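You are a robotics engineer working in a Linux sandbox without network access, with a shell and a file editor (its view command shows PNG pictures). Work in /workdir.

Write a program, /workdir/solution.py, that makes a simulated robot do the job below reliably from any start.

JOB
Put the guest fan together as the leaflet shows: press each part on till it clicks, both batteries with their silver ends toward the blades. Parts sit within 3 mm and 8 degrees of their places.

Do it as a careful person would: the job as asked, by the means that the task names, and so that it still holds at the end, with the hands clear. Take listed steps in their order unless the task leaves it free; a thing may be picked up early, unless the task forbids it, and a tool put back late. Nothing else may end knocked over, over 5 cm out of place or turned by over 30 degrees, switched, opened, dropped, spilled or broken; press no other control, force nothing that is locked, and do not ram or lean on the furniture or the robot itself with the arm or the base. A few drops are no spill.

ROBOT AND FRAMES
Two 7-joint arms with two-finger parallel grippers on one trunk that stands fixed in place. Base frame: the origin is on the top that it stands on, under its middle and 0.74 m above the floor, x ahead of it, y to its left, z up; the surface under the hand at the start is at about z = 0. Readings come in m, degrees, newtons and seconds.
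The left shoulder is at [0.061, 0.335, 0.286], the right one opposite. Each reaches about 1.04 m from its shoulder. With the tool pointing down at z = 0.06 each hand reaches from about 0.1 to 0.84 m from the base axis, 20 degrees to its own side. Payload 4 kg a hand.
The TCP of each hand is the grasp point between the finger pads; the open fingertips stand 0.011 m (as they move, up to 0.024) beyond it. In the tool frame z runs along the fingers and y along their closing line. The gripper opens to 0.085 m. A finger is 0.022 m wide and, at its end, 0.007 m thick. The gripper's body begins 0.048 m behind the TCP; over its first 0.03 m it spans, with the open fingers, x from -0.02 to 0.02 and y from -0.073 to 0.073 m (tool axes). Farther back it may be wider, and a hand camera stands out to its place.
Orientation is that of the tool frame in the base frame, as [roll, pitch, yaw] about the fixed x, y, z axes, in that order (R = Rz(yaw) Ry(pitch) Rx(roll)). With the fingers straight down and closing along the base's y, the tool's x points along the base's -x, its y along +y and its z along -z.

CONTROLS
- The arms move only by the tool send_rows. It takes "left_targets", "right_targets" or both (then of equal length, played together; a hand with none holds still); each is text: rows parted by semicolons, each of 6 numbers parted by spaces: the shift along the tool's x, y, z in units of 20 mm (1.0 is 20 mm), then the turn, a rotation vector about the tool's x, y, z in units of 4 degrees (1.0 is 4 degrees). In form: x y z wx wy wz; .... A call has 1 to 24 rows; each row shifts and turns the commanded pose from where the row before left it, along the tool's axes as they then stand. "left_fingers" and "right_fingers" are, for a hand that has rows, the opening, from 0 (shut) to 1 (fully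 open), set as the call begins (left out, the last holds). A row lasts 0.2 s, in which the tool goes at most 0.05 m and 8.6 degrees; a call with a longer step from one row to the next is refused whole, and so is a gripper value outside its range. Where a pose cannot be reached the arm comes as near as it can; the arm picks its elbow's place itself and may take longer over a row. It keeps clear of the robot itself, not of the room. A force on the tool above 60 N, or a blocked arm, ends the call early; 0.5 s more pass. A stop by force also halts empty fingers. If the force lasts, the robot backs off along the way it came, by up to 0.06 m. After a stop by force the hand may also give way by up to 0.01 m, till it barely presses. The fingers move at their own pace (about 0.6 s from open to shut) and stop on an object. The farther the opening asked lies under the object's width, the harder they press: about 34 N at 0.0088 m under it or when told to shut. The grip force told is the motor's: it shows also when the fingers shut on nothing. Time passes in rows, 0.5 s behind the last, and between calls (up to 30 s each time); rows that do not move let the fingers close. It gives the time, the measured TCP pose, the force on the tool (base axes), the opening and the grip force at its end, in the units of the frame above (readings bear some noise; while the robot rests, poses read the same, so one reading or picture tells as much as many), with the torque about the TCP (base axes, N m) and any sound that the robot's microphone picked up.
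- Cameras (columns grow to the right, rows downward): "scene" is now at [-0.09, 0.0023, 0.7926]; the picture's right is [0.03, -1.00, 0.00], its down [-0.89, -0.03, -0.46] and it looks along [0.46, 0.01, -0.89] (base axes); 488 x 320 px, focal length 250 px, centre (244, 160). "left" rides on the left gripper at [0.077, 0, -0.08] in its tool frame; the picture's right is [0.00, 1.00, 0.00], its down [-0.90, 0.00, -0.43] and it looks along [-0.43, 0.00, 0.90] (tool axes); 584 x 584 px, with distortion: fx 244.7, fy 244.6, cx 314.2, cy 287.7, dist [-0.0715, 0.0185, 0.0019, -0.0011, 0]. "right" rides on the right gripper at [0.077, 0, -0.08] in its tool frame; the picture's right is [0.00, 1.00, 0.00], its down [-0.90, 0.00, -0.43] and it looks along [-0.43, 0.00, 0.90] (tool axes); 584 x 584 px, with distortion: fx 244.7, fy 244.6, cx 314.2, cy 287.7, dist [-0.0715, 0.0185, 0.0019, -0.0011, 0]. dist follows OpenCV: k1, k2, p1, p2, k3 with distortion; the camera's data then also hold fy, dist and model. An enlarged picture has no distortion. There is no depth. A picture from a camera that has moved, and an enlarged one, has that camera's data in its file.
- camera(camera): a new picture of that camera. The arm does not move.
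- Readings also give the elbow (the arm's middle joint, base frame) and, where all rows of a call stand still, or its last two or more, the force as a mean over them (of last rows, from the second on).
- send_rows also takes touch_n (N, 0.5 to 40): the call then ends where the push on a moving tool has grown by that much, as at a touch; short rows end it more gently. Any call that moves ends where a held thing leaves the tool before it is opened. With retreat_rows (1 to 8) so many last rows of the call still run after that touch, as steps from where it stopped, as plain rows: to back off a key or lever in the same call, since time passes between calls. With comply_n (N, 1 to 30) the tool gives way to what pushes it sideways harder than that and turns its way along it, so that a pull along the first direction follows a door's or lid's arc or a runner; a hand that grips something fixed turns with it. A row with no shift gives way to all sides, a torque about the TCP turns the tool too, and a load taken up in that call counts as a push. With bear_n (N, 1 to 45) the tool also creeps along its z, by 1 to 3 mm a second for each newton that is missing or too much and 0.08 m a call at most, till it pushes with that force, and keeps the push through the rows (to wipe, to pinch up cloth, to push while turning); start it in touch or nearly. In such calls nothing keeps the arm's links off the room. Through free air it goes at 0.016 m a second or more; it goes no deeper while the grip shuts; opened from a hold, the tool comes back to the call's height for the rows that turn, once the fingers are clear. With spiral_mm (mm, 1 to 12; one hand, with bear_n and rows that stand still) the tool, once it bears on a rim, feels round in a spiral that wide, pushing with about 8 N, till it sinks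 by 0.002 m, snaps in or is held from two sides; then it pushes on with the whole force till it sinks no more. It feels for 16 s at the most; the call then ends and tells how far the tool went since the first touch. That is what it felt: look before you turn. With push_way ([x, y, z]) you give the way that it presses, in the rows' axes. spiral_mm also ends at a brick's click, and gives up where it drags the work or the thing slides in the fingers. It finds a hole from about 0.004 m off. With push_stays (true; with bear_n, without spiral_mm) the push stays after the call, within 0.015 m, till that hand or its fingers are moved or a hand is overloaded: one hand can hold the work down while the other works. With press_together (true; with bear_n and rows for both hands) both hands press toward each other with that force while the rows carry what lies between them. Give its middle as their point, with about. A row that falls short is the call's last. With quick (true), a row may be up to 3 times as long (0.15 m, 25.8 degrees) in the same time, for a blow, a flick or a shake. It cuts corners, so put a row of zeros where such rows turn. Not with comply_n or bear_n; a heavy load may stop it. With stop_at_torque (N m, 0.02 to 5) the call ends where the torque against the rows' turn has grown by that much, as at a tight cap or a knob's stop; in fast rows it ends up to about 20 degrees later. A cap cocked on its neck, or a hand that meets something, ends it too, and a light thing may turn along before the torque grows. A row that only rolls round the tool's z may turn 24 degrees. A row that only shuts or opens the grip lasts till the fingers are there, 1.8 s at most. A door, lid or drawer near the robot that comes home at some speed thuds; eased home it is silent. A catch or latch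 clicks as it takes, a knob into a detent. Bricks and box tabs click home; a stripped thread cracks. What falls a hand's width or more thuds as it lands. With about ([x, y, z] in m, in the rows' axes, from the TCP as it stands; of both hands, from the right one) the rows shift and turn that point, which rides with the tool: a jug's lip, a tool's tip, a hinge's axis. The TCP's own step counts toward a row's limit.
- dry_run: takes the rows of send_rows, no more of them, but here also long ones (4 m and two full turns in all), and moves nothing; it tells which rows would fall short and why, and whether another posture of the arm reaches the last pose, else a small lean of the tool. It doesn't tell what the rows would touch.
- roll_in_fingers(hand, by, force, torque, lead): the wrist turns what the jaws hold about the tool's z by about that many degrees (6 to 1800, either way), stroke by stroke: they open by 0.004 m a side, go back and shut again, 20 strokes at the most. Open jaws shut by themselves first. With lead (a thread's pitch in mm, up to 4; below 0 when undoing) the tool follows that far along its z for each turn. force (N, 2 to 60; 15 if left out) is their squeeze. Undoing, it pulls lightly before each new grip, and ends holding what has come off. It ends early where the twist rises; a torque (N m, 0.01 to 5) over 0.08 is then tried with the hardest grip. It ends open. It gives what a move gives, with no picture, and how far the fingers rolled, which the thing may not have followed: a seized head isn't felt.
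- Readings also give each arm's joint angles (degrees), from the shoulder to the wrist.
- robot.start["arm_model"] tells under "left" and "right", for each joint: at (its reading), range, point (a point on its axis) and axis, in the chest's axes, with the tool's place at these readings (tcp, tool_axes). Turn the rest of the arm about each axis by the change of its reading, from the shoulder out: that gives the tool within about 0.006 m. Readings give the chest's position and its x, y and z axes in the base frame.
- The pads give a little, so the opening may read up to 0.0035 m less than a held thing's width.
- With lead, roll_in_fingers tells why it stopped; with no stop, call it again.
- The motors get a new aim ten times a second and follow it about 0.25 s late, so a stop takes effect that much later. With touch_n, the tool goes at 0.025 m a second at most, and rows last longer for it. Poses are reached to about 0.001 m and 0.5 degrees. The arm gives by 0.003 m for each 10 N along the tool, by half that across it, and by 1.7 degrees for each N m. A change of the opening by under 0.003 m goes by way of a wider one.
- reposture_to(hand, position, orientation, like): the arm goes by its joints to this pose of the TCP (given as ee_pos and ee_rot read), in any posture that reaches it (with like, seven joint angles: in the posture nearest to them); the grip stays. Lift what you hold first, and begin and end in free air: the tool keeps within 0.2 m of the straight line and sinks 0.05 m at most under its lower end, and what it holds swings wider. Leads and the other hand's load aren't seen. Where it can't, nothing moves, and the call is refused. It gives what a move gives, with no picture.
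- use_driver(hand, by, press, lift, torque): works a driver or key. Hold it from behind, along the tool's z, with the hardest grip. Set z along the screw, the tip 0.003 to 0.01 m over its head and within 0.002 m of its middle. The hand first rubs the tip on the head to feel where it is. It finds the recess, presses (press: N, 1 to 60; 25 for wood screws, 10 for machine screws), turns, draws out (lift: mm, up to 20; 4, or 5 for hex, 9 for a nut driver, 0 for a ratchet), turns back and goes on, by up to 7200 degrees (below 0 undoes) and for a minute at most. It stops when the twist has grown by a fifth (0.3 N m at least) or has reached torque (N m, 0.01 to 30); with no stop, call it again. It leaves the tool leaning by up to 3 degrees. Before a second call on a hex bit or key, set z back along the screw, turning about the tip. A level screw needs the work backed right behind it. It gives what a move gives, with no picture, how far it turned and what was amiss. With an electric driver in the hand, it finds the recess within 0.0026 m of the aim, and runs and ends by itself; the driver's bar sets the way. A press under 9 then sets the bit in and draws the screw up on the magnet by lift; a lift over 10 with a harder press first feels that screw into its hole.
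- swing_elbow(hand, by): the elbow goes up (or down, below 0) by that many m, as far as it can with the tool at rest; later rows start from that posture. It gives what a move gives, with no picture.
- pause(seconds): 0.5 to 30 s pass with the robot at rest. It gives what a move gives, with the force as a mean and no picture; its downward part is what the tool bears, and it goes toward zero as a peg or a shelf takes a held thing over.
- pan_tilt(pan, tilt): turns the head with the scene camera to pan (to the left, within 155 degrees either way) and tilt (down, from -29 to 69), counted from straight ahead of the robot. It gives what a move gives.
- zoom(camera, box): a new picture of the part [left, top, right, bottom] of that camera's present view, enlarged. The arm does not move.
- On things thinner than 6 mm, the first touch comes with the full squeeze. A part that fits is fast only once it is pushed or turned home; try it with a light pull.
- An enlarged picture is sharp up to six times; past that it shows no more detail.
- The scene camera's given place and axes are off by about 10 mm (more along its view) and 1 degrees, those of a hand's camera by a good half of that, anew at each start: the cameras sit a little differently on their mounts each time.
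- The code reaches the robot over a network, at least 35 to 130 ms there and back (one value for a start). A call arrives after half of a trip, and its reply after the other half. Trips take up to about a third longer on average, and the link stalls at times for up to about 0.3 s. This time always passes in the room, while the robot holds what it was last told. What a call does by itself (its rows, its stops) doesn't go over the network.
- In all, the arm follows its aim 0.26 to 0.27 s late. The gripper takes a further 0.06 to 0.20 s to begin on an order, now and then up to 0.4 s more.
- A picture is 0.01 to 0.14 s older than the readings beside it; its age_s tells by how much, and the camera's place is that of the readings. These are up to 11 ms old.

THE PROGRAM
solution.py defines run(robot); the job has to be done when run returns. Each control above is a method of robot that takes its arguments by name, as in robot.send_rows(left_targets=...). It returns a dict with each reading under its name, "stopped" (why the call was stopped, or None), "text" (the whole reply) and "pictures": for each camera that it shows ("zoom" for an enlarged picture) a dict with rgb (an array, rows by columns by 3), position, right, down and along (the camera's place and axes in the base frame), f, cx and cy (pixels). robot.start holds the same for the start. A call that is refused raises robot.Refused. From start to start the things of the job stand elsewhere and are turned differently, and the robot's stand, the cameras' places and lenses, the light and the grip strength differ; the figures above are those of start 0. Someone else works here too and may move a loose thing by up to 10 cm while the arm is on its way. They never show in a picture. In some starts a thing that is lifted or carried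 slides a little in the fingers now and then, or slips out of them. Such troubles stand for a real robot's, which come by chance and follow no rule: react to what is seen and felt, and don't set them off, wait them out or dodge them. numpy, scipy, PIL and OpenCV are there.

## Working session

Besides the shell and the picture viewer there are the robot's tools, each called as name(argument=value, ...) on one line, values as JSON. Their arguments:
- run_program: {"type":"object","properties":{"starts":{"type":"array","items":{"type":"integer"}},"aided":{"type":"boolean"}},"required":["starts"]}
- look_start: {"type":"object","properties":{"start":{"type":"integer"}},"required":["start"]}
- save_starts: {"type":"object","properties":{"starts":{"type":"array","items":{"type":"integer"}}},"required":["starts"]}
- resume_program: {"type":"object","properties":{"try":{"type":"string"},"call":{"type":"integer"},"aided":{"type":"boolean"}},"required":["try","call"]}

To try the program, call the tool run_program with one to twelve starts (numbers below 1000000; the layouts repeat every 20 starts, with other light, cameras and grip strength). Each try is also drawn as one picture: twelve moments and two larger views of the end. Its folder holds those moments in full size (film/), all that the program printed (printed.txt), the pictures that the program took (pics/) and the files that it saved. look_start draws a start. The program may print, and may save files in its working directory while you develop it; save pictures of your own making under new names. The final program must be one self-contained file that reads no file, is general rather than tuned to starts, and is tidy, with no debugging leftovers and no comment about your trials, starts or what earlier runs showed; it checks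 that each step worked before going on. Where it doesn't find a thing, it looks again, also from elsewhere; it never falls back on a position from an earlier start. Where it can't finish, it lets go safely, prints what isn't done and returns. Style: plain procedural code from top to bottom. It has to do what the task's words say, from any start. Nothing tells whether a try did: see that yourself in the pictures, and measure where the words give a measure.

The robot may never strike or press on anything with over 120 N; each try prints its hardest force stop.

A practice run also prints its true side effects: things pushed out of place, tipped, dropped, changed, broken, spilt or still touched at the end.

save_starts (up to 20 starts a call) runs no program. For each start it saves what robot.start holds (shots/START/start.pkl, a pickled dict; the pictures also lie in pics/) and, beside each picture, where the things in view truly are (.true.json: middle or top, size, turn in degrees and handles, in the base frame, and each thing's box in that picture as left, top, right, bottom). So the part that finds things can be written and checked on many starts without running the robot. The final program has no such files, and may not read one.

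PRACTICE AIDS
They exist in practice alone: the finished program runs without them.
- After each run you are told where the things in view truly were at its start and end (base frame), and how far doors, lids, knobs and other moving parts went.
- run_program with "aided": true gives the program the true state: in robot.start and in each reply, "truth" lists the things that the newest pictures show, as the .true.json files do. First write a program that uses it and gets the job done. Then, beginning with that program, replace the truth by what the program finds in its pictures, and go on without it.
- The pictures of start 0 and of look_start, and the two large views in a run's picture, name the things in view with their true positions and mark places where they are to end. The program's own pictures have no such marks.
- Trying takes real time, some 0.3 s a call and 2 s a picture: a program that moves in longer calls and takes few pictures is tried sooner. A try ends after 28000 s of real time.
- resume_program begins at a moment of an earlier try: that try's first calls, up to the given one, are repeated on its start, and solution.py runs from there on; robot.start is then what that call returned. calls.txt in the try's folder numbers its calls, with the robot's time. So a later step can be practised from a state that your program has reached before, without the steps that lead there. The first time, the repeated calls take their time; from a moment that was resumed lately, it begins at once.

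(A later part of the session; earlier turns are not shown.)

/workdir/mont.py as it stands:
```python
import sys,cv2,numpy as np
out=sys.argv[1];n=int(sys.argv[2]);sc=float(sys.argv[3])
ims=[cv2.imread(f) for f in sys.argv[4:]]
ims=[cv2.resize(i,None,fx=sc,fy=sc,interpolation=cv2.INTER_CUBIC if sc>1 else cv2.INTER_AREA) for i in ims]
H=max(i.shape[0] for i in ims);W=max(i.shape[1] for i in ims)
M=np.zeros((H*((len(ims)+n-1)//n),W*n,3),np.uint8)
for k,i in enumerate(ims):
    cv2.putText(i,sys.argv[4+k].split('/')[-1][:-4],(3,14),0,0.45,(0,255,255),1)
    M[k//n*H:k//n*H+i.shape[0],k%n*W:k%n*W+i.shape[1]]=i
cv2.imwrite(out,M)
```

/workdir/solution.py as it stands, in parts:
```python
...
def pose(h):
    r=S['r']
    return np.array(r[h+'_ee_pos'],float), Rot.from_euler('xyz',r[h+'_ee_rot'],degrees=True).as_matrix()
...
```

View /workdir/m.png

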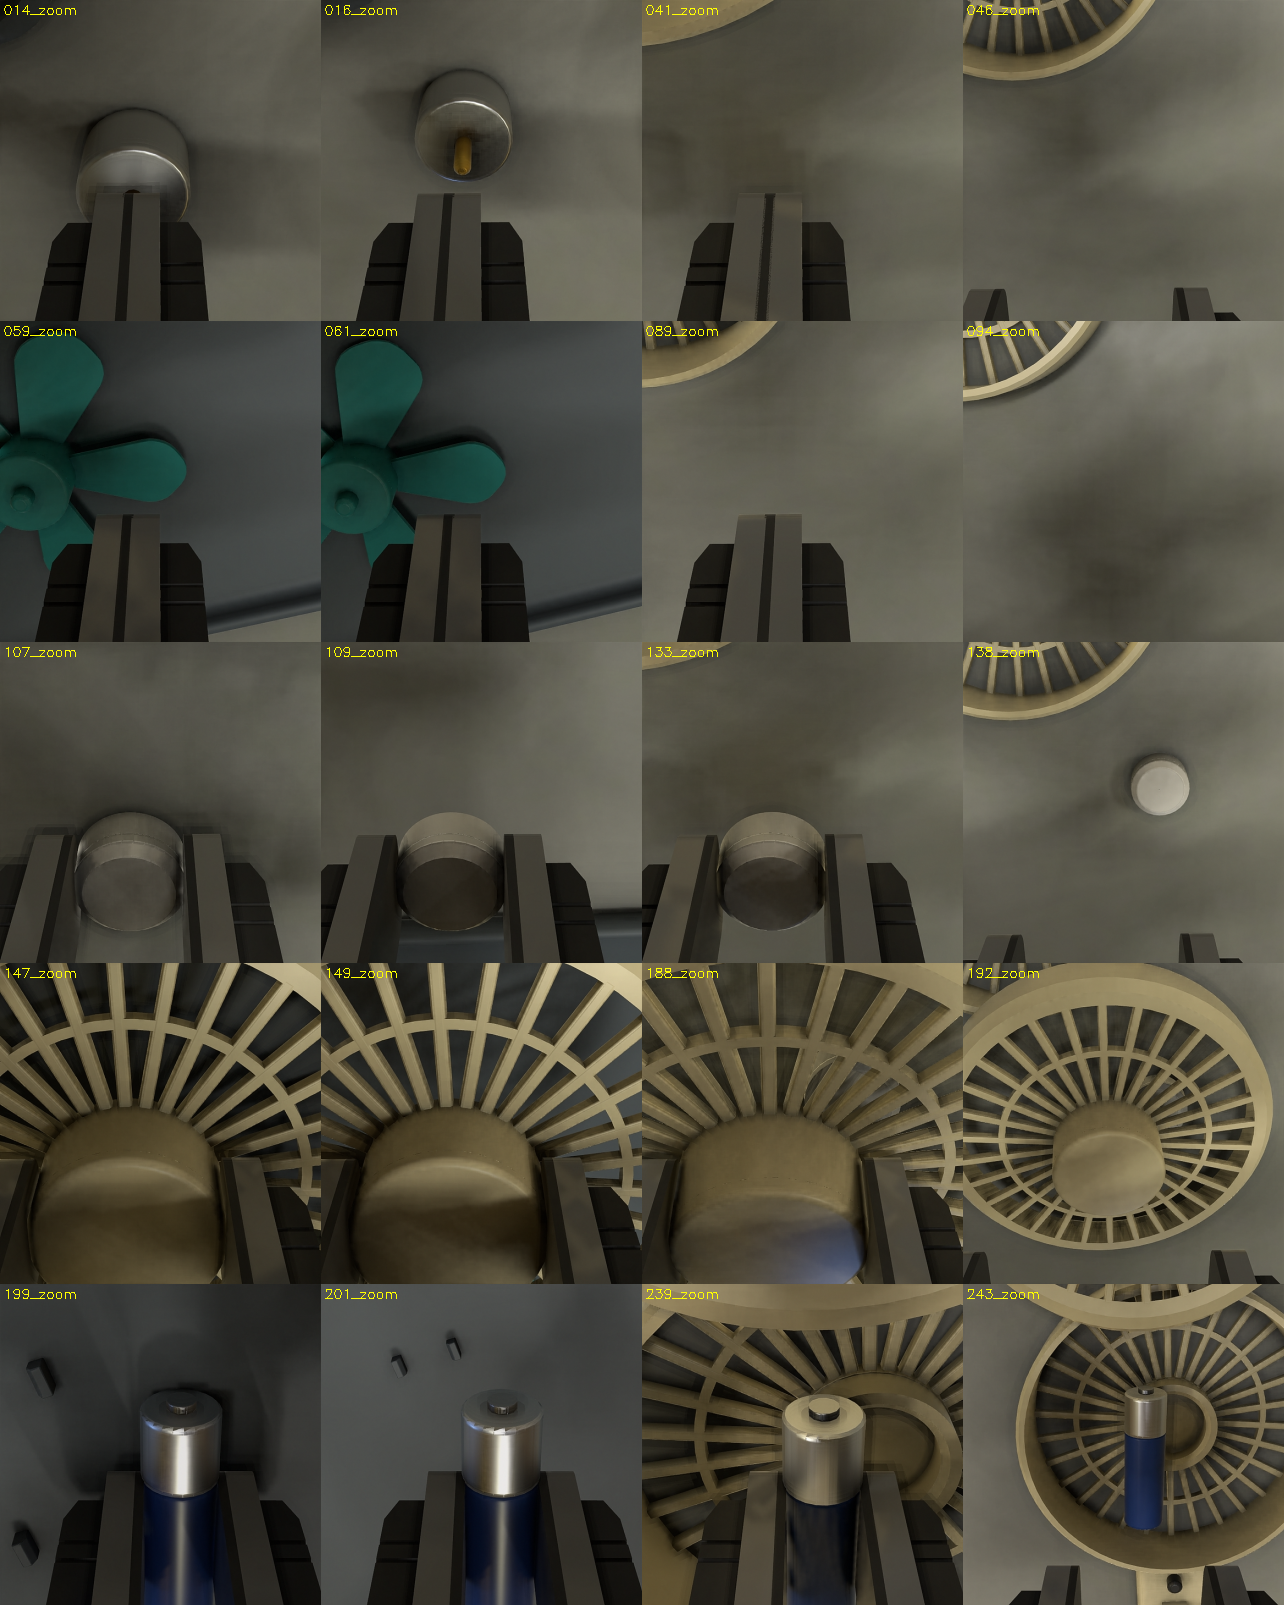

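```bash
cd /workdir; cat > reach.py <<'E'
import json,numpy as np
SH={'L':np.array([0.061,0.335]),'R':np.array([0.061,-0.335])}
def things(s):
    T={}
    for c in ['scene','right','left']:
        for t in json.load(open(f'shots/{s}/pics/000_{c}.true.json'))['things']: T[(t['name'],tuple(t['centre']))]=t
    return list(T.values())
if __name__=='__main__':
  for s in range(20):
    o=''
    for t in things(s):
        n=t['name'];c=np.array(t['centre'][:2])
        if 'tray' in n or 'leaf' in n: continue
        pts=[(n.split()[-1][:3] if 'cap' not in n else n[:1]+'cap',c)]
        if n=='fan body':
            u=np.array([np.cos(np.radians(t['yaw'])),np.sin(np.radians(t['yaw']))]);pts=[('HEAD',c-u*.0725),('END',c+u*.09)]
        for k,p in pts:
            d=[np.linalg.norm(p-SH[h]) for h in'LR'];ok=''.join(h for h,x in zip('LR',d) if 0.29<x<0.70)
            o+=' %s:%s'%(k,ok if ok else '!(%.2f,%.2f)'%tuple(d))
    print(s,o)
E
python3 reach.py; grep -c . runs/006_start0/calls.txt; python3 -c "
import pickle,numpy as np
for s in (0,5,12):
  m=pickle.load(open(f'shots/{s}/start.pkl','rb'))['arm_model']['right'];P=np.array(m['point']);print(np.linalg.norm(P[3]-P[1]),np.linalg.norm(P[5]-P[3]),np.linalg.norm(P[5]-m['tcp']),P[0])"
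```

```text
0  HEAD:LR END:LR mot:R rot:!(0.24,0.72) rcap:LR gua:L bat:LR bat:LR cov:LR scap:LR
1  HEAD:LR END:LR mot:L rot:R rcap:LR gua:L bat:LR bat:!(0.72,0.28) cov:R scap:L
2  HEAD:LR END:LR mot:LR rot:R rcap:L gua:R bat:L bat:L cov:LR scap:L
3  HEAD:LR END:LR mot:LR rot:R rcap:LR gua:LR bat:R bat:L cov:L scap:L
4  HEAD:LR END:LR mot:R rot:R rcap:LR gua:LR bat:LR bat:R cov:L scap:LR
5  HEAD:R END:LR mot:!(0.15,0.74) rot:LR rcap:R gua:!(0.25,0.77) bat:LR bat:LR cov:LR scap:L
6  HEAD:LR END:LR mot:LR rot:R rcap:LR gua:L bat:LR bat:LR cov:R scap:L
7  HEAD:LR END:LR rot:R rcap:R gua:LR bat:LR bat:L cov:R scap:L
8  HEAD:LR END:LR mot:LR rot:R rcap:L gua:LR bat:L bat:L cov:R scap:R
9  HEAD:LR END:LR mot:R rot:!(0.24,0.80) rcap:R gua:L bat:LR bat:L cov:L scap:LR
10  HEAD:LR END:LR mot:LR rot:!(0.24,0.76) rcap:R gua:L bat:LR bat:LR cov:LR scap:R
11  HEAD:LR END:LR mot:LR rot:!(0.26,0.80) rcap:!(0.14,0.70) gua:L bat:LR bat:L cov:LR scap:L
12  HEAD:LR END:LR mot:R rot:R rcap:LR gua:LR bat:!(0.72,0.28) bat:L cov:L scap:L
13  HEAD:LR END:LR mot:R rot:!(0.16,0.72) rcap:R gua:L bat:LR bat:L cov:!(0.73,0.28) scap:LR
14  HEAD:LR END:LR mot:L rot:R rcap:LR gua:LR bat:L bat:LR cov:R scap:R
15  HEAD:R END:LR mot:R rot:!(0.19,0.73) rcap:R gua:L bat:L bat:L cov:LR
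16  HEAD:LR END:LR mot:R rot:R rcap:LR gua:L bat:LR bat:LR cov:LR scap:L
17  HEAD:LR END:LR mot:R rot:R rcap:R gua:L bat:LR bat:L cov:L scap:R
18  HEAD:LR END:LR mot:LR rot:LR rcap:R gua:L bat:LR bat:LR cov:R scap:!(0.76,0.22)
19  HEAD:LR END:LR mot:LR rot:R rcap:LR gua:LR bat:LR bat:LR cov:R scap:R
210
0.4208470268399196 0.31441859041729703 0.30950016155084636 [ 0.06   -0.33   -0.1283]
0.4208212684739211 0.3144299286009523 0.3095005492725336 [ 0.06   -0.33   -0.1283]
0.42078728592960124 0.3143729791187531 0.30950008077543373 [ 0.06   -0.33   -0.1283]
```

View /workdir/runs/006_start0/film.png

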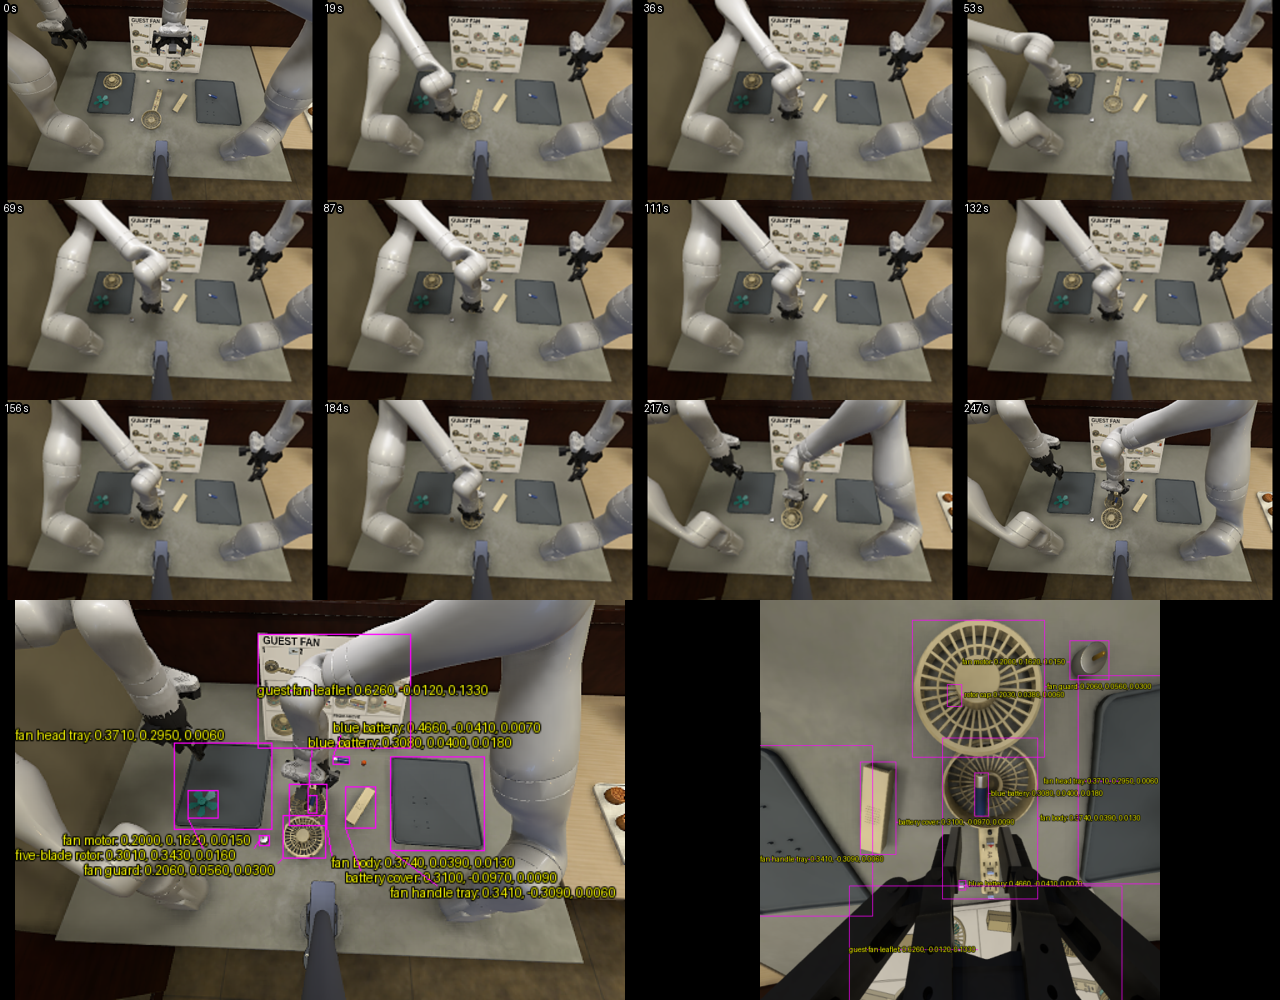

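```bash
cd /workdir; mkdir -p src; cat > src/p1.py <<'E'
"""Put the guest fan together: motor, rotor, rotor cap, guard, two batteries, cover, switch cap.

Lengths are in metres, angles in degrees. A pose is a pair (position, rotation matrix).
"""
import cv2
import numpy as np
from scipy.ndimage import map_coordinates
from scipy.optimize import least_squares
from scipy.spatial.transform import Rotation

UP = np.array([0.0, 0.0, 1.0])
HANDS = ("left", "right")
SIDE = {"left": 1, "right": -1}
SHOULDER = {"left": np.array([0.061, 0.335, 0.286]), "right": np.array([0.061, -0.335, 0.286])}
UPPER_ARM, FOREARM, HAND_LENGTH = 0.421, 0.314, 0.31
FULL_OPENING = 0.085

state = {}


class Trouble(Exception):
    """A step did not go as planned and has to be begun again."""


# ---------------------------------------------------------------- geometry

def unit(v):
    return v / max(np.linalg.norm(v), 1e-12)


def wrap(angle):
    return (angle + 180.0) % 360.0 - 180.0


def turn(axis, angle):
    return Rotation.from_euler(axis, angle, degrees=True).as_matrix()


def heading(v):
    return float(np.degrees(np.arctan2(v[1], v[0])))


def towards(angle):
    return np.array([np.cos(np.radians(angle)), np.sin(np.radians(angle)), 0.0])


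def tool_axes(yaw, lean=0.0):
    """Fingers down, the camera looking towards yaw, the wrist leaning that way by lean."""
    return turn("z", yaw) @ np.diag([-1.0, 1.0, -1.0]) @ turn("y", lean)


def tool_yaw(R):
    return heading(R[:, 1]) - 90.0


def fingertip(width):
    """How far the fingertips stand beyond the TCP at this opening."""
    return float(np.interp(width, [0, 0.015, 0.026, 0.038, 0.051, 0.065, 0.085],
                           [0.0238, 0.0242, 0.0238, 0.0229, 0.0208, 0.0176, 0.011]))


def wrist_from_shoulder(hand, pose):
    return pose[0] - HAND_LENGTH * pose[1][:, 2] - SHOULDER[hand]


def wrist_twist(hand, pose):
    """About the last joint's angle: 0 with the camera on the side away from the shoulder."""
    return wrap(tool_yaw(pose[1]) + 180.0 - heading(wrist_from_shoulder(hand, pose)))


def upright_posture(hand, pose):
    """Rough joint angles for this pose with the elbow on top."""
    w = wrist_from_shoulder(hand, pose)
    span = min(np.linalg.norm(w), UPPER_ARM + FOREARM - 0.001)
    bend = np.arccos((span ** 2 - UPPER_ARM ** 2 - FOREARM ** 2) / (2 * UPPER_ARM * FOREARM))
    lift = np.arccos(w[2] / np.linalg.norm(w)) - np.arctan2(FOREARM * np.sin(bend), UPPER_ARM + FOREARM * np.cos(bend))
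    out = np.degrees(np.arcsin(pose[1][:, 2] @ towards(heading(w))))
    lift, bend = np.degrees([lift, bend])
    joints = [-SIDE[hand] * heading(w), lift, 0, bend, 0, 180 - lift - bend - out, -SIDE[hand] * wrist_twist(hand, pose)]
    return [float(j) for j in joints]


# ---------------------------------------------------------------- moving

def call(control, **arguments):
    reply = getattr(state["robot"], control)(**arguments)
    if "left_ee_pos" in reply:
        state["reading"] = reply
    return reply


def reading(hand, name):
    return state["reading"][hand + "_" + name]


def measured(hand):
    return (np.array(reading(hand, "ee_pos"), float),
            Rotation.from_euler("xyz", reading(hand, "ee_rot"), degrees=True).as_matrix())


def rows_through(start, poses, step=0.04, swing=8.0):
    """The rows that lead from start through poses, and the pose that each row ends at."""
    rows, ends = [], []
    p, R = start
    for goal, axes in poses:
        twist = Rotation.from_matrix(R.T @ axes).as_rotvec()
        count = int(max(1, np.ceil(np.linalg.norm(goal - p) / step), np.ceil(np.degrees(np.linalg.norm(twist)) / swing)))
        shift, part_turn = (goal - p) / count, Rotation.from_rotvec(twist / count).as_matrix()
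        for _ in range(count):
            rows.append(np.r_[R.T @ shift / 0.02, np.degrees(twist) / count / 4])
            p, R = p + shift, R @ part_turn
            ends.append((p, R))
    return rows, ends


def as_text(rows):
    return "; ".join(" ".join("%.4f" % v for v in row) for row in rows)


def follow(hand, poses, step=0.04, opening=None, rest=0, **options):
    """Send the hand through poses. Returns why it was stopped, or None."""
    rows, ends = rows_through(state["aim"][hand], poses, step)
    rows, ends = rows + [np.zeros(6)] * rest, ends + ends[-1:] * rest
    if opening is not None:
        options[hand + "_fingers"] = float(np.clip(opening / FULL_OPENING, 0, 1))
    state["parked"][hand] = False
    for first in range(0, len(rows), 24):
        before = state["aim"][hand][0]
        reply = call("send_rows", **{hand + "_targets": as_text(rows[first:first + 24])}, **options)
        state["aim"][hand] = ends[first:first + 24][-1]
        state["heard"] += [line for line in reply["text"].splitlines() if "sound" in line or "click" in line]
        if reply["stopped"]:
            p, R = measured(hand)
            if "as was asked" in reply["stopped"]:
                way = unit(state["aim"][hand][0] - before)
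                p, R = before + way * ((p - before) @ way), state["aim"][hand][1]
            state["aim"][hand] = (p, R)
            return reply["stopped"]
    return None


def move(hand, poses, **options):
    """Move through free air; the aim is kept in step with where the hand really goes."""
    stopped = follow(hand, poses, **options)
    if stopped:
        raise Trouble("the %s hand was stopped: %s" % (hand, stopped))
    (p, R), (at, axes) = state["aim"][hand], measured(hand)
    off = Rotation.from_matrix(R.T @ axes).as_rotvec()
    state["aim"][hand] = (p + 0.3 * (at - p), R @ Rotation.from_rotvec(0.3 * off).as_matrix())


def park_pose(hand):
    out = 10.0 * SIDE[hand]
    R = tool_axes(out + 180, 30)
    return SHOULDER[hand] + 0.28 * towards(out) + 0.49 * UP + HAND_LENGTH * R[:, 2], R


def reposture(hand, pose):
    angles = Rotation.from_matrix(pose[1]).as_euler("xyz", degrees=True)
    reply = call("reposture_to", hand=hand, position=pose[0].tolist(), orientation=angles.tolist(),
                 like=upright_posture(hand, pose))
    state["aim"][hand] = measured(hand)
    return reply
E
cat src/p1.py > solution.py; cat >> solution.py <<'E'
def run(robot):
    state.update(robot=robot,reading=robot.start,heard=[],parked={})
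    state['aim']={h:measured(h) for h in HANDS}
    robot.zoom(camera='scene',box=[130,0,350,130])
    for h in HANDS:
        p,R=state['aim'][h]
        move(h,[(np.r_[p[:2],0.42],R)])
        r=reposture(h,park_pose(h))
        print(h,r['t'],r['stopped'],r[h+'_joint angles'],np.round(upright_posture(h,park_pose(h))),r[h+'_ee_pos'])
    call('pan_tilt',pan=0,tilt=62)
    p=robot.camera(camera='scene')['pictures']['scene']
    f=p['f']
    for y in (0.36,0,-0.36):
        d=np.array([0.32,y,0])-p['position'];u=p['cx']+f*(d@p['right'])/(d@p['along']);v=p['cy']+f*(d@p['down'])/(d@p['along'])
        hh=0.31*f;hw=hh*488/320*0.7
        robot.zoom(camera='scene',box=[max(0,u-hw),max(0,v-hh),min(488,u+hw),min(320,v+hh)])
    robot.camera(camera='left')
E
```

```text
(no output)
```

run_program(starts=[5,12])

```text
start 5: the program ran to its end; ended at 21 s after 11 calls; force stops 0; side effects: none; picture: runs/007_start5/film.png
truly, at the start (base frame, m): fan body middle [0.196, 0.05, 0.013], turned -90.0 degrees; fan motor middle [0.2, 0.393, 0.02], turned 119.0 degrees; five-blade rotor middle [0.38, 0.182, 0.011], turned -151.0 degrees; rotor cap middle [0.147, 0.352, 0.006], turned -138.0 degrees; fan guard middle [0.303, 0.395, 0.021], turned -163.0 degrees; blue battery middle [0.416, 0.018, 0.007], turned 47.0 degrees; blue battery middle [0.348, -0.138, 0.012], turned 50.0 degrees; battery cover middle [0.419, -0.215, 0.014], turned 76.0 degrees; switch cap middle [0.294, -0.3, 0.011], turned -71.0 degrees; fan handle tray middle [0.312, -0.226, 0.006], turned -91.0 degrees; guest fan leaflet middle [0.597, 0.061, 0.133], turned -93.0 degrees; fan head tray middle [0.321, 0.345, 0.006], turned -90.0 degrees
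truly, at the end (base frame, m): fan body middle [0.196, 0.05, 0.013], turned -90.0 degrees; fan motor middle [0.2, 0.393, 0.02], turned 119.0 degrees; five-blade rotor middle [0.38, 0.182, 0.011], turned -151.0 degrees; rotor cap middle [0.147, 0.352, 0.006], turned -138.0 degrees; fan guard middle [0.303, 0.395, 0.021], turned -163.0 degrees; blue battery middle [0.416, 0.018, 0.007], turned 47.0 degrees; blue battery middle [0.348, -0.138, 0.012], turned 50.0 degrees; battery cover middle [0.419, -0.215, 0.014], turned 76.0 degrees; switch cap middle [0.294, -0.3, 0.011], turned -71.0 degrees
left 9.9 None [-12.8, -3.1, -1.5, 80.3, -0.7, 73.1, 1.4] [-10.  -4.   0.  81.   0.  73.  -0.] [0.4896, 0.4108, 0.5072]
right 19.4 None [-18.8, -3.2, -6.8, 80.4, -1.5, 72.8, 2.1] [-10.  -4.   0.  81.   0.  73.   0.] [0.4892, -0.4103, 0.5074]

start 12: the program ran to its end; ended at 20 s after 11 calls; force stops 0; side effects: none; picture: runs/007_start12/film.png
truly, at the start (base frame, m): fan body middle [0.196, 0.035, 0.013], turned 5.0 degrees; fan motor middle [0.197, 0.21, 0.02], turned 64.0 degrees; five-blade rotor middle [0.252, 0.293, 0.016], turned -91.0 degrees; rotor cap middle [0.285, 0.122, 0.006], turned -71.0 degrees; fan guard middle [0.38, 0.273, 0.021], turned -16.0 degrees; blue battery middle [0.342, -0.325, 0.012], turned -159.0 degrees; blue battery middle [0.332, -0.235, 0.012], turned 7.0 degrees; battery cover middle [0.186, -0.328, 0.012], turned 89.0 degrees; switch cap middle [0.275, -0.261, 0.011], turned -170.0 degrees; guest fan leaflet middle [0.581, -0.087, 0.133], turned -89.0 degrees; fan handle tray middle [0.32, -0.318, 0.006], turned -88.0 degrees; fan head tray middle [0.319, 0.254, 0.006], turned -91.0 degrees
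truly, at the end (base frame, m): fan body middle [0.196, 0.035, 0.013], turned 5.0 degrees; fan motor middle [0.197, 0.21, 0.02], turned 64.0 degrees; five-blade rotor middle [0.252, 0.293, 0.016], turned -91.0 degrees; rotor cap middle [0.285, 0.122, 0.006], turned -71.0 degrees; fan guard middle [0.38, 0.273, 0.021], turned -16.0 degrees; blue battery middle [0.342, -0.325, 0.012], turned -159.0 degrees; blue battery middle [0.332, -0.235, 0.012], turned 7.0 degrees; battery cover middle [0.186, -0.328, 0.012], turned 89.0 degrees; switch cap middle [0.275, -0.261, 0.011], turned -170.0 degrees
left 8.7 None [-7.7, -3.2, 3.3, 80.2, -0.3, 73.2, 1.2] [-10.  -4.   0.  81.   0.  73.  -0.] [0.4896, 0.4104, 0.5075]
right 18.2 None [-11.0, -3.3, 0.0, 80.5, -0.4, 72.8, 1.1] [-10.  -4.   0.  81.   0.  73.   0.] [0.4893, -0.4105, 0.5076]
```

```bash
cd /workdir; ls runs | tail -2;  python3 mont.py m.png 3 1 $(ls runs/007_start5/pics/*zoom.png) $(ls runs/007_start5/pics/*scene.png | tail -1) $(ls runs/008_start12/pics/*scene.png | tail -1)
```

```text
007_start12
007_start5ls: cannot access 'runs/008_start12/pics/*scene.png': No such file or directory
```

View /workdir/m.png

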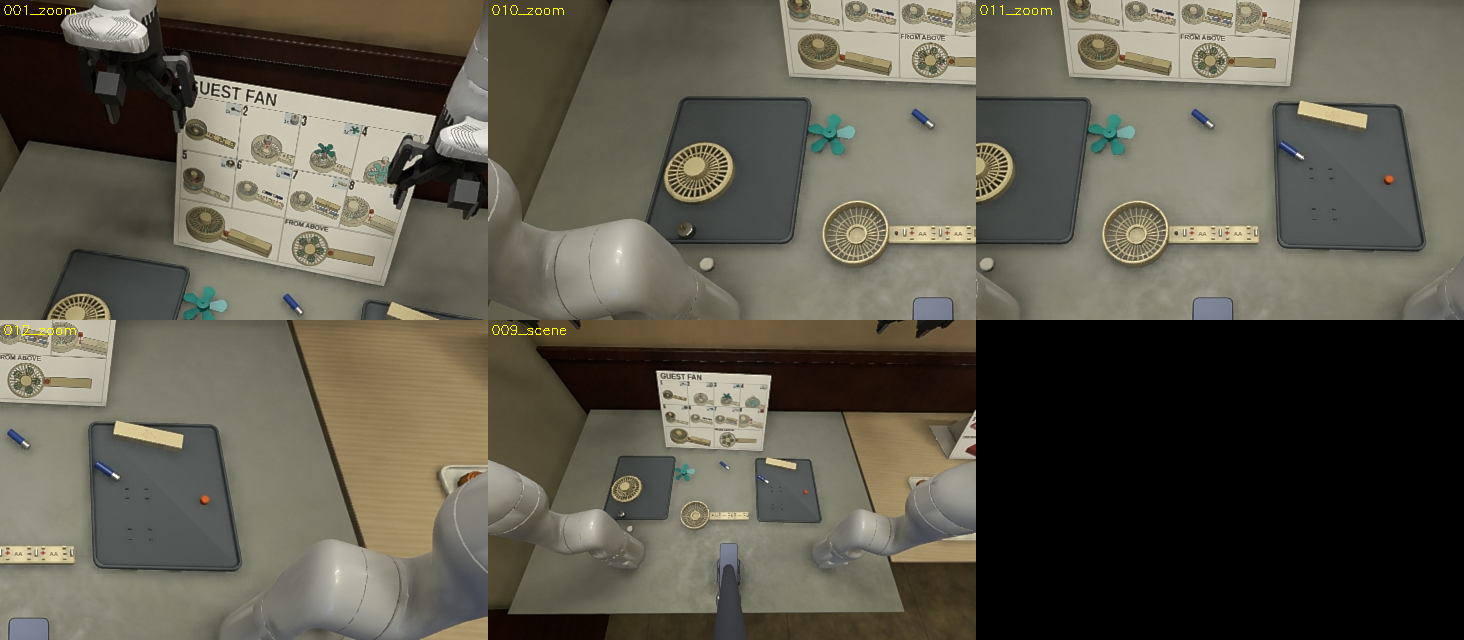

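```bash
cd /workdir; cat > src/p2.py <<'E'


# ---------------------------------------------------------------- pictures

def project(picture, points):
    """Pixels of points in the base frame."""
    d = points - picture["position"]
    depth = np.maximum(d @ picture["along"], 1e-3)
    x, y = d @ picture["right"] / depth, d @ picture["down"] / depth
    if "dist" in picture:
        k1, k2, p1, p2, k3 = picture["dist"]
        r2 = np.minimum(x * x + y * y, 4.0)
        g = 1 + k1 * r2 + k2 * r2 ** 2 + k3 * r2 ** 3
        x, y = x * g + 2 * p1 * x * y + p2 * (r2 + 2 * x * x), y * g + p1 * (r2 + 2 * y * y) + 2 * p2 * x * y
    return np.stack([picture["cx"] + picture["f"] * x, picture["cy"] + picture.get("fy", picture["f"]) * y], -1)


def camera_axes(picture):
    return np.c_[picture["right"], picture["down"], picture["along"]]


def with_pose(picture, position, axes):
    return dict(picture, position=position, right=axes[:, 0], down=axes[:, 1], along=axes[:, 2])


def corrected(picture, mount):
    """The picture with its camera shifted and turned by the error of its mount."""
    axes = camera_axes(picture)
    return with_pose(picture, picture["position"] + axes @ mount[:3], axes @ Rotation.from_rotvec(mount[3:6]).as_matrix())


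def enlarge(camera, view, points):
    """An enlarged picture of that camera that holds these points."""
    height, width = view["rgb"].shape[:2]
    pixels = project(view, points)
    low, high = pixels.min(0), pixels.max(0)
    half = np.clip((high - low) / 2, 8, [width / 2, height / 2])
    middle = np.clip((low + high) / 2, half, [width, height] - half)
    box = [int(round(v)) for v in np.r_[middle - half, middle + half]]
    return call("zoom", camera=camera, box=box)["pictures"]["zoom"]
E
cat src/p1.py src/p2.py > solution.py; cat >> solution.py <<'E'
def run(robot):
    state.update(robot=robot,reading=robot.start,heard=[],parked={})
    state['aim']={h:measured(h) for h in HANDS}
    for h in HANDS:
        p,R=state['aim'][h]
        move(h,[(np.r_[p[:2],0.42],R)])
        r=reposture(h,park_pose(h))
    call('pan_tilt',pan=0,tilt=62)
    p=robot.camera(camera='scene')['pictures']['scene']
    for x0,x1 in((0.03,0.31),(0.31,0.64)):
      for y0,y1 in((-0.63,-0.21),(-0.21,0.21),(0.21,0.63)):
        enlarge('scene',p,np.array([[x,y,0.012] for x in(x0-.01,x1+.01) for y in(y0-.01,y1+.01)]))
E
```

```text
(no output)
```

run_program(starts=[20,21,22,23,24,25,26,27,28,29])

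```text
start 20: the program ran to its end; ended at 21 s after 12 calls; force stops 0; side effects: none; picture: runs/008_start20/film.png
truly, at the start (base frame, m): fan body middle [0.274, 0.043, 0.013], turned -12.0 degrees; fan motor middle [0.2, 0.162, 0.015], turned -36.0 degrees; five-blade rotor middle [0.301, 0.343, 0.016], turned -105.0 degrees; rotor cap middle [0.451, 0.094, 0.006], turned 92.0 degrees; fan guard middle [0.436, 0.305, 0.021], turned -90.0 degrees; blue battery middle [0.36, -0.285, 0.012], turned -111.0 degrees; blue battery middle [0.466, -0.041, 0.007], turned -99.0 degrees; battery cover middle [0.31, -0.097, 0.009], turned -30.0 degrees; switch cap middle [0.46, -0.112, 0.006], turned 24.0 degrees; guest fan leaflet middle [0.626, -0.012, 0.133], turned -91.0 degrees; fan head tray middle [0.371, 0.295, 0.006], turned -90.0 degrees; fan handle tray middle [0.335, -0.306, 0.006], turned -92.0 degrees
truly, at the end (base frame, m): fan body middle [0.274, 0.043, 0.013], turned -12.0 degrees; fan motor middle [0.2, 0.162, 0.015], turned -36.0 degrees; five-blade rotor middle [0.301, 0.343, 0.016], turned -105.0 degrees; rotor cap middle [0.451, 0.094, 0.006], turned 92.0 degrees; fan guard middle [0.436, 0.305, 0.021], turned -90.0 degrees; blue battery middle [0.36, -0.285, 0.012], turned -111.0 degrees; blue battery middle [0.466, -0.041, 0.007], turned -99.0 degrees; battery cover middle [0.31, -0.097, 0.009], turned -30.0 degrees; switch cap middle [0.46, -0.112, 0.006], turned 24.0 degrees

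start 21: the program ran to its end; ended at 21 s after 12 calls; force stops 0; side effects: none; picture: runs/008_start21/film.png
truly, at the start (base frame, m): fan body middle [0.326, 0.059, 0.013], turned -2.0 degrees; fan motor middle [0.209, -0.11, 0.015], turned -151.0 degrees; five-blade rotor middle [0.284, 0.239, 0.016], turned 116.0 degrees; rotor cap middle [0.254, -0.045, 0.006], turned 21.0 degrees; fan guard middle [0.396, 0.313, 0.021], turned -75.0 degrees; blue battery middle [0.314, -0.156, 0.007], turned -122.0 degrees; blue battery middle [0.341, -0.332, 0.012], turned -8.0 degrees; battery cover middle [0.427, -0.345, 0.014], turned 109.0 degrees; switch cap middle [0.198, -0.211, 0.006], turned 142.0 degrees; fan head tray middle [0.336, 0.286, 0.006], turned -75.0 degrees; guest fan leaflet middle [0.645, -0.131, 0.133], turned -87.0 degrees; fan handle tray middle [0.371, -0.325, 0.006], turned -90.0 degrees
truly, at the end (base frame, m): fan body middle [0.326, 0.059, 0.013], turned -2.0 degrees; fan motor middle [0.209, -0.11, 0.015], turned -151.0 degrees; five-blade rotor middle [0.284, 0.239, 0.016], turned 116.0 degrees; rotor cap middle [0.254, -0.045, 0.006], turned 21.0 degrees; fan guard middle [0.396, 0.313, 0.021], turned -75.0 degrees; blue battery middle [0.314, -0.156, 0.007], turned -122.0 degrees; blue battery middle [0.341, -0.332, 0.012], turned -8.0 degrees; battery cover middle [0.427, -0.345, 0.014], turned 109.0 degrees; switch cap middle [0.198, -0.211, 0.006], turned 142.0 degrees

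start 22: the program ran to its end; ended at 21 s after 12 calls; force stops 0; side effects: none; picture: runs/008_start22/film.png
truly, at the start (base frame, m): fan body middle [0.246, -0.062, 0.013], turned -18.0 degrees; fan motor middle [0.196, 0.06, 0.015], turned 146.0 degrees; five-blade rotor middle [0.218, 0.323, 0.016], turned -105.0 degrees; rotor cap middle [0.455, 0.269, 0.006], turned 112.0 degrees; fan guard middle [0.342, 0.296, 0.021], turned -90.0 degrees; blue battery middle [0.217, -0.292, 0.012], turned -152.0 degrees; blue battery middle [0.213, -0.336, 0.012], turned 7.0 degrees; battery cover middle [0.368, -0.227, 0.014], turned 39.0 degrees; switch cap middle [0.307, -0.301, 0.011], turned 65.0 degrees; guest fan leaflet middle [0.602, -0.03, 0.133], turned -93.0 degrees; fan head tray middle [0.277, 0.286, 0.006], turned -90.0 degrees; fan handle tray middle [0.312, -0.286, 0.006], turned -89.0 degrees
truly, at the end (base frame, m): fan body middle [0.246, -0.062, 0.013], turned -18.0 degrees; fan motor middle [0.196, 0.06, 0.015], turned 146.0 degrees; five-blade rotor middle [0.218, 0.323, 0.016], turned -105.0 degrees; rotor cap middle [0.455, 0.269, 0.006], turned 112.0 degrees; fan guard middle [0.342, 0.296, 0.021], turned -90.0 degrees; blue battery middle [0.217, -0.292, 0.012], turned -152.0 degrees; blue battery middle [0.213, -0.336, 0.012], turned 7.0 degrees; battery cover middle [0.368, -0.227, 0.014], turned 39.0 degrees; switch cap middle [0.307, -0.301, 0.011], turned 65.0 degrees

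start 23: the program ran to its end; ended at 20 s after 12 calls; force stops 0; side effects: none; picture: runs/008_start23/film.png
truly, at the start (base frame, m): fan body middle [0.401, -0.129, 0.013], turned -114.0 degrees; fan motor middle [0.17, 0.012, 0.015], turned 4.0 degrees; five-blade rotor middle [0.266, 0.195, 0.016], turned 100.0 degrees; rotor cap middle [0.275, -0.031, 0.006], turned 95.0 degrees; fan guard middle [0.397, 0.252, 0.021], turned -160.0 degrees; blue battery middle [0.315, -0.509, 0.012], turned -19.0 degrees; blue battery middle [0.151, -0.186, 0.007], turned 11.0 degrees; battery cover middle [0.199, -0.336, 0.009], turned -92.0 degrees; switch cap middle [0.271, -0.198, 0.006], turned -141.0 degrees; guest fan leaflet middle [0.654, -0.138, 0.133], turned -90.0 degrees; fan head tray middle [0.347, 0.195, 0.006], turned -80.0 degrees; fan handle tray middle [0.371, -0.425, 0.006], turned -90.0 degrees
truly, at the end (base frame, m): fan body middle [0.401, -0.129, 0.013], turned -114.0 degrees; fan motor middle [0.17, 0.012, 0.015], turned 4.0 degrees; five-blade rotor middle [0.266, 0.195, 0.016], turned 100.0 degrees; rotor cap middle [0.275, -0.031, 0.006], turned 95.0 degrees; fan guard middle [0.397, 0.252, 0.021], turned -160.0 degrees; blue battery middle [0.315, -0.509, 0.012], turned -19.0 degrees; blue battery middle [0.151, -0.186, 0.007], turned 11.0 degrees; battery cover middle [0.199, -0.336, 0.009], turned -92.0 degrees; switch cap middle [0.271, -0.198, 0.006], turned -141.0 degrees

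start 24: the program ran to its end; ended at 21 s after 12 calls; force stops 0; side effects: none; picture: runs/008_start24/film.png
truly, at the start (base frame, m): fan body middle [0.44, -0.006, 0.013], turned -102.0 degrees; fan motor middle [0.261, 0.164, 0.02], turned -45.0 degrees; five-blade rotor middle [0.295, 0.308, 0.016], turned -84.0 degrees; rotor cap middle [0.184, -0.016, 0.006], turned -57.0 degrees; fan guard middle [0.451, 0.232, 0.021], turned -103.0 degrees; blue battery middle [0.196, -0.076, 0.007], turned -95.0 degrees; blue battery middle [0.351, -0.374, 0.012], turned 33.0 degrees; battery cover middle [0.323, -0.268, 0.014], turned 178.0 degrees; switch cap middle [0.334, -0.22, 0.011], turned -51.0 degrees; fan head tray middle [0.366, 0.278, 0.006], turned -84.0 degrees; guest fan leaflet middle [0.653, -0.045, 0.133], turned -89.0 degrees; fan handle tray middle [0.347, -0.328, 0.006], turned -87.0 degrees
truly, at the end (base frame, m): fan body middle [0.44, -0.006, 0.013], turned -102.0 degrees; fan motor middle [0.261, 0.164, 0.02], turned -45.0 degrees; five-blade rotor middle [0.295, 0.308, 0.016], turned -84.0 degrees; rotor cap middle [0.184, -0.016, 0.006], turned -57.0 degrees; fan guard middle [0.451, 0.232, 0.021], turned -103.0 degrees; blue battery middle [0.196, -0.076, 0.007], turned -95.0 degrees; blue battery middle [0.351, -0.374, 0.012], turned 33.0 degrees; battery cover middle [0.323, -0.268, 0.014], turned 178.0 degrees; switch cap middle [0.334, -0.22, 0.011], turned -51.0 degrees

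start 25: the program ran to its end; ended at 21 s after 12 calls; force stops 0; side effects: none; picture: runs/008_start25/film.png
truly, at the start (base frame, m): fan body middle [0.196, 0.05, 0.013], turned -90.0 degrees; fan motor middle [0.2, 0.393, 0.02], turned 119.0 degrees; five-blade rotor middle [0.38, 0.182, 0.011], turned -151.0 degrees; rotor cap middle [0.147, 0.352, 0.006], turned -138.0 degrees; fan guard middle [0.303, 0.395, 0.021], turned -163.0 degrees; blue battery middle [0.416, 0.018, 0.007], turned 47.0 degrees; blue battery middle [0.348, -0.138, 0.012], turned 50.0 degrees; battery cover middle [0.419, -0.215, 0.014], turned 76.0 degrees; switch cap middle [0.294, -0.3, 0.011], turned -71.0 degrees; guest fan leaflet middle [0.597, 0.061, 0.133], turned -93.0 degrees; fan handle tray middle [0.312, -0.226, 0.006], turned -91.0 degrees; fan head tray middle [0.321, 0.345, 0.006], turned -90.0 degrees
truly, at the end (base frame, m): fan body middle [0.196, 0.05, 0.013], turned -90.0 degrees; fan motor middle [0.2, 0.393, 0.02], turned 119.0 degrees; five-blade rotor middle [0.38, 0.182, 0.011], turned -151.0 degrees; rotor cap middle [0.147, 0.352, 0.006], turned -138.0 degrees; fan guard middle [0.303, 0.395, 0.021], turned -163.0 degrees; blue battery middle [0.416, 0.018, 0.007], turned 47.0 degrees; blue battery middle [0.348, -0.138, 0.012], turned 50.0 degrees; battery cover middle [0.419, -0.215, 0.014], turned 76.0 degrees; switch cap middle [0.294, -0.3, 0.011], turned -71.0 degrees

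start 26: the program ran to its end; ended at 20 s after 12 calls; force stops 0; side effects: none; picture: runs/008_start26/film.png
truly, at the start (base frame, m): fan body middle [0.377, -0.027, 0.013], turned 89.0 degrees; fan motor middle [0.185, -0.027, 0.015], turned 124.0 degrees; five-blade rotor middle [0.274, 0.251, 0.016], turned 145.0 degrees; rotor cap middle [0.513, 0.004, 0.006], turned -174.0 degrees; fan guard middle [0.422, 0.287, 0.021], turned -89.0 degrees; blue battery middle [0.486, -0.081, 0.007], turned -46.0 degrees; blue battery middle [0.297, -0.073, 0.007], turned -90.0 degrees; battery cover middle [0.455, -0.289, 0.014], turned -85.0 degrees; switch cap middle [0.202, -0.24, 0.006], turned -44.0 degrees; fan head tray middle [0.358, 0.275, 0.006], turned -89.0 degrees; guest fan leaflet middle [0.648, -0.096, 0.133], turned -90.0 degrees; fan handle tray middle [0.375, -0.333, 0.006], turned -91.0 degrees
truly, at the end (base frame, m): fan body middle [0.377, -0.027, 0.013], turned 89.0 degrees; fan motor middle [0.185, -0.027, 0.015], turned 124.0 degrees; five-blade rotor middle [0.274, 0.251, 0.016], turned 145.0 degrees; rotor cap middle [0.513, 0.004, 0.006], turned -174.0 degrees; fan guard middle [0.422, 0.287, 0.021], turned -89.0 degrees; blue battery middle [0.486, -0.081, 0.007], turned -46.0 degrees; blue battery middle [0.297, -0.073, 0.007], turned -90.0 degrees; battery cover middle [0.455, -0.289, 0.014], turned -85.0 degrees; switch cap middle [0.202, -0.24, 0.006], turned -44.0 degrees

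start 27: the program ran to its end; ended at 22 s after 12 calls; force stops 0; side effects: none; picture: runs/008_start27/film.png
truly, at the start (base frame, m): fan body middle [0.304, -0.048, 0.013], turned -91.0 degrees; fan motor middle [0.112, -0.003, 0.015], turned 71.0 degrees; five-blade rotor middle [0.204, 0.325, 0.016], turned -90.0 degrees; rotor cap middle [0.232, 0.126, 0.006], turned -21.0 degrees; fan guard middle [0.346, 0.236, 0.021], turned -144.0 degrees; blue battery middle [0.403, -0.094, 0.007], turned -47.0 degrees; blue battery middle [0.29, -0.254, 0.012], turned 85.0 degrees; battery cover middle [0.375, -0.377, 0.014], turned -31.0 degrees; switch cap middle [0.148, -0.142, 0.006], turned -173.0 degrees; guest fan leaflet middle [0.542, 0.056, 0.133], turned -91.0 degrees; fan head tray middle [0.272, 0.289, 0.006], turned -90.0 degrees; fan handle tray middle [0.32, -0.322, 0.006], turned -94.0 degrees
truly, at the end (base frame, m): fan body middle [0.304, -0.048, 0.013], turned -91.0 degrees; fan motor middle [0.112, -0.003, 0.015], turned 71.0 degrees; five-blade rotor middle [0.204, 0.325, 0.016], turned -90.0 degrees; rotor cap middle [0.232, 0.126, 0.006], turned -21.0 degrees; fan guard middle [0.346, 0.236, 0.021], turned -144.0 degrees; blue battery middle [0.403, -0.094, 0.007], turned -47.0 degrees; blue battery middle [0.29, -0.254, 0.012], turned 85.0 degrees; battery cover middle [0.375, -0.377, 0.014], turned -31.0 degrees; switch cap middle [0.148, -0.142, 0.006], turned -173.0 degrees

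start 28: the program ran to its end; ended at 22 s after 12 calls; force stops 0; side effects: none; picture: runs/008_start28/film.png
truly, at the start (base frame, m): fan body middle [0.347, -0.019, 0.013], turned -84.0 degrees; fan motor middle [0.45, -0.014, 0.015], turned -168.0 degrees; five-blade rotor middle [0.244, 0.331, 0.016], turned -23.0 degrees; fan guard middle [0.377, 0.287, 0.021], turned -179.0 degrees; blue battery middle [0.329, -0.252, 0.012], turned 179.0 degrees; blue battery middle [0.24, -0.12, 0.007], turned -122.0 degrees; battery cover middle [0.456, -0.339, 0.014], turned 105.0 degrees; switch cap middle [0.407, -0.345, 0.011], turned 125.0 degrees; guest fan leaflet middle [0.644, 0.022, 0.133], turned -85.0 degrees; fan head tray middle [0.33, 0.289, 0.006], turned -95.0 degrees; fan handle tray middle [0.34, -0.33, 0.006], turned -77.0 degrees
truly, at the end (base frame, m): fan body middle [0.347, -0.019, 0.013], turned -84.0 degrees; fan motor middle [0.45, -0.014, 0.015], turned -168.0 degrees; five-blade rotor middle [0.244, 0.331, 0.016], turned -23.0 degrees; rotor cap middle [0.165, -0.136, 0.006], turned -135.0 degrees; fan guard middle [0.377, 0.287, 0.021], turned -179.0 degrees; blue battery middle [0.329, -0.252, 0.012], turned 179.0 degrees; blue battery middle [0.24, -0.12, 0.007], turned -122.0 degrees; battery cover middle [0.456, -0.339, 0.014], turned 105.0 degrees; switch cap middle [0.407, -0.345, 0.011], turned 125.0 degrees

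start 29: the program ran to its end; ended at 20 s after 12 calls; force stops 0; side effects: none; picture: runs/008_start29/film.png
truly, at the start (base frame, m): fan body middle [0.388, 0.141, 0.013], turned -87.0 degrees; fan motor middle [0.246, 0.193, 0.015], turned 83.0 degrees; five-blade rotor middle [0.28, 0.432, 0.016], turned -25.0 degrees; rotor cap middle [0.298, 0.259, 0.006], turned 172.0 degrees; fan guard middle [0.413, 0.417, 0.021], turned -92.0 degrees; blue battery middle [0.253, 0.077, 0.007], turned 144.0 degrees; blue battery middle [0.28, -0.301, 0.012], turned 161.0 degrees; battery cover middle [0.232, -0.17, 0.014], turned -91.0 degrees; switch cap middle [0.362, -0.146, 0.011], turned 111.0 degrees; fan head tray middle [0.348, 0.409, 0.006], turned -92.0 degrees; guest fan leaflet middle [0.634, 0.129, 0.133], turned -88.0 degrees; fan handle tray middle [0.34, -0.186, 0.006], turned -75.0 degrees
truly, at the end (base frame, m): fan body middle [0.388, 0.141, 0.013], turned -87.0 degrees; fan motor middle [0.246, 0.193, 0.015], turned 83.0 degrees; five-blade rotor middle [0.28, 0.432, 0.016], turned -25.0 degrees; rotor cap middle [0.298, 0.259, 0.006], turned 172.0 degrees; fan guard middle [0.413, 0.417, 0.021], turned -92.0 degrees; blue battery middle [0.253, 0.077, 0.007], turned 144.0 degrees; blue battery middle [0.28, -0.301, 0.012], turned 161.0 degrees; battery cover middle [0.232, -0.17, 0.014], turned -91.0 degrees
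```

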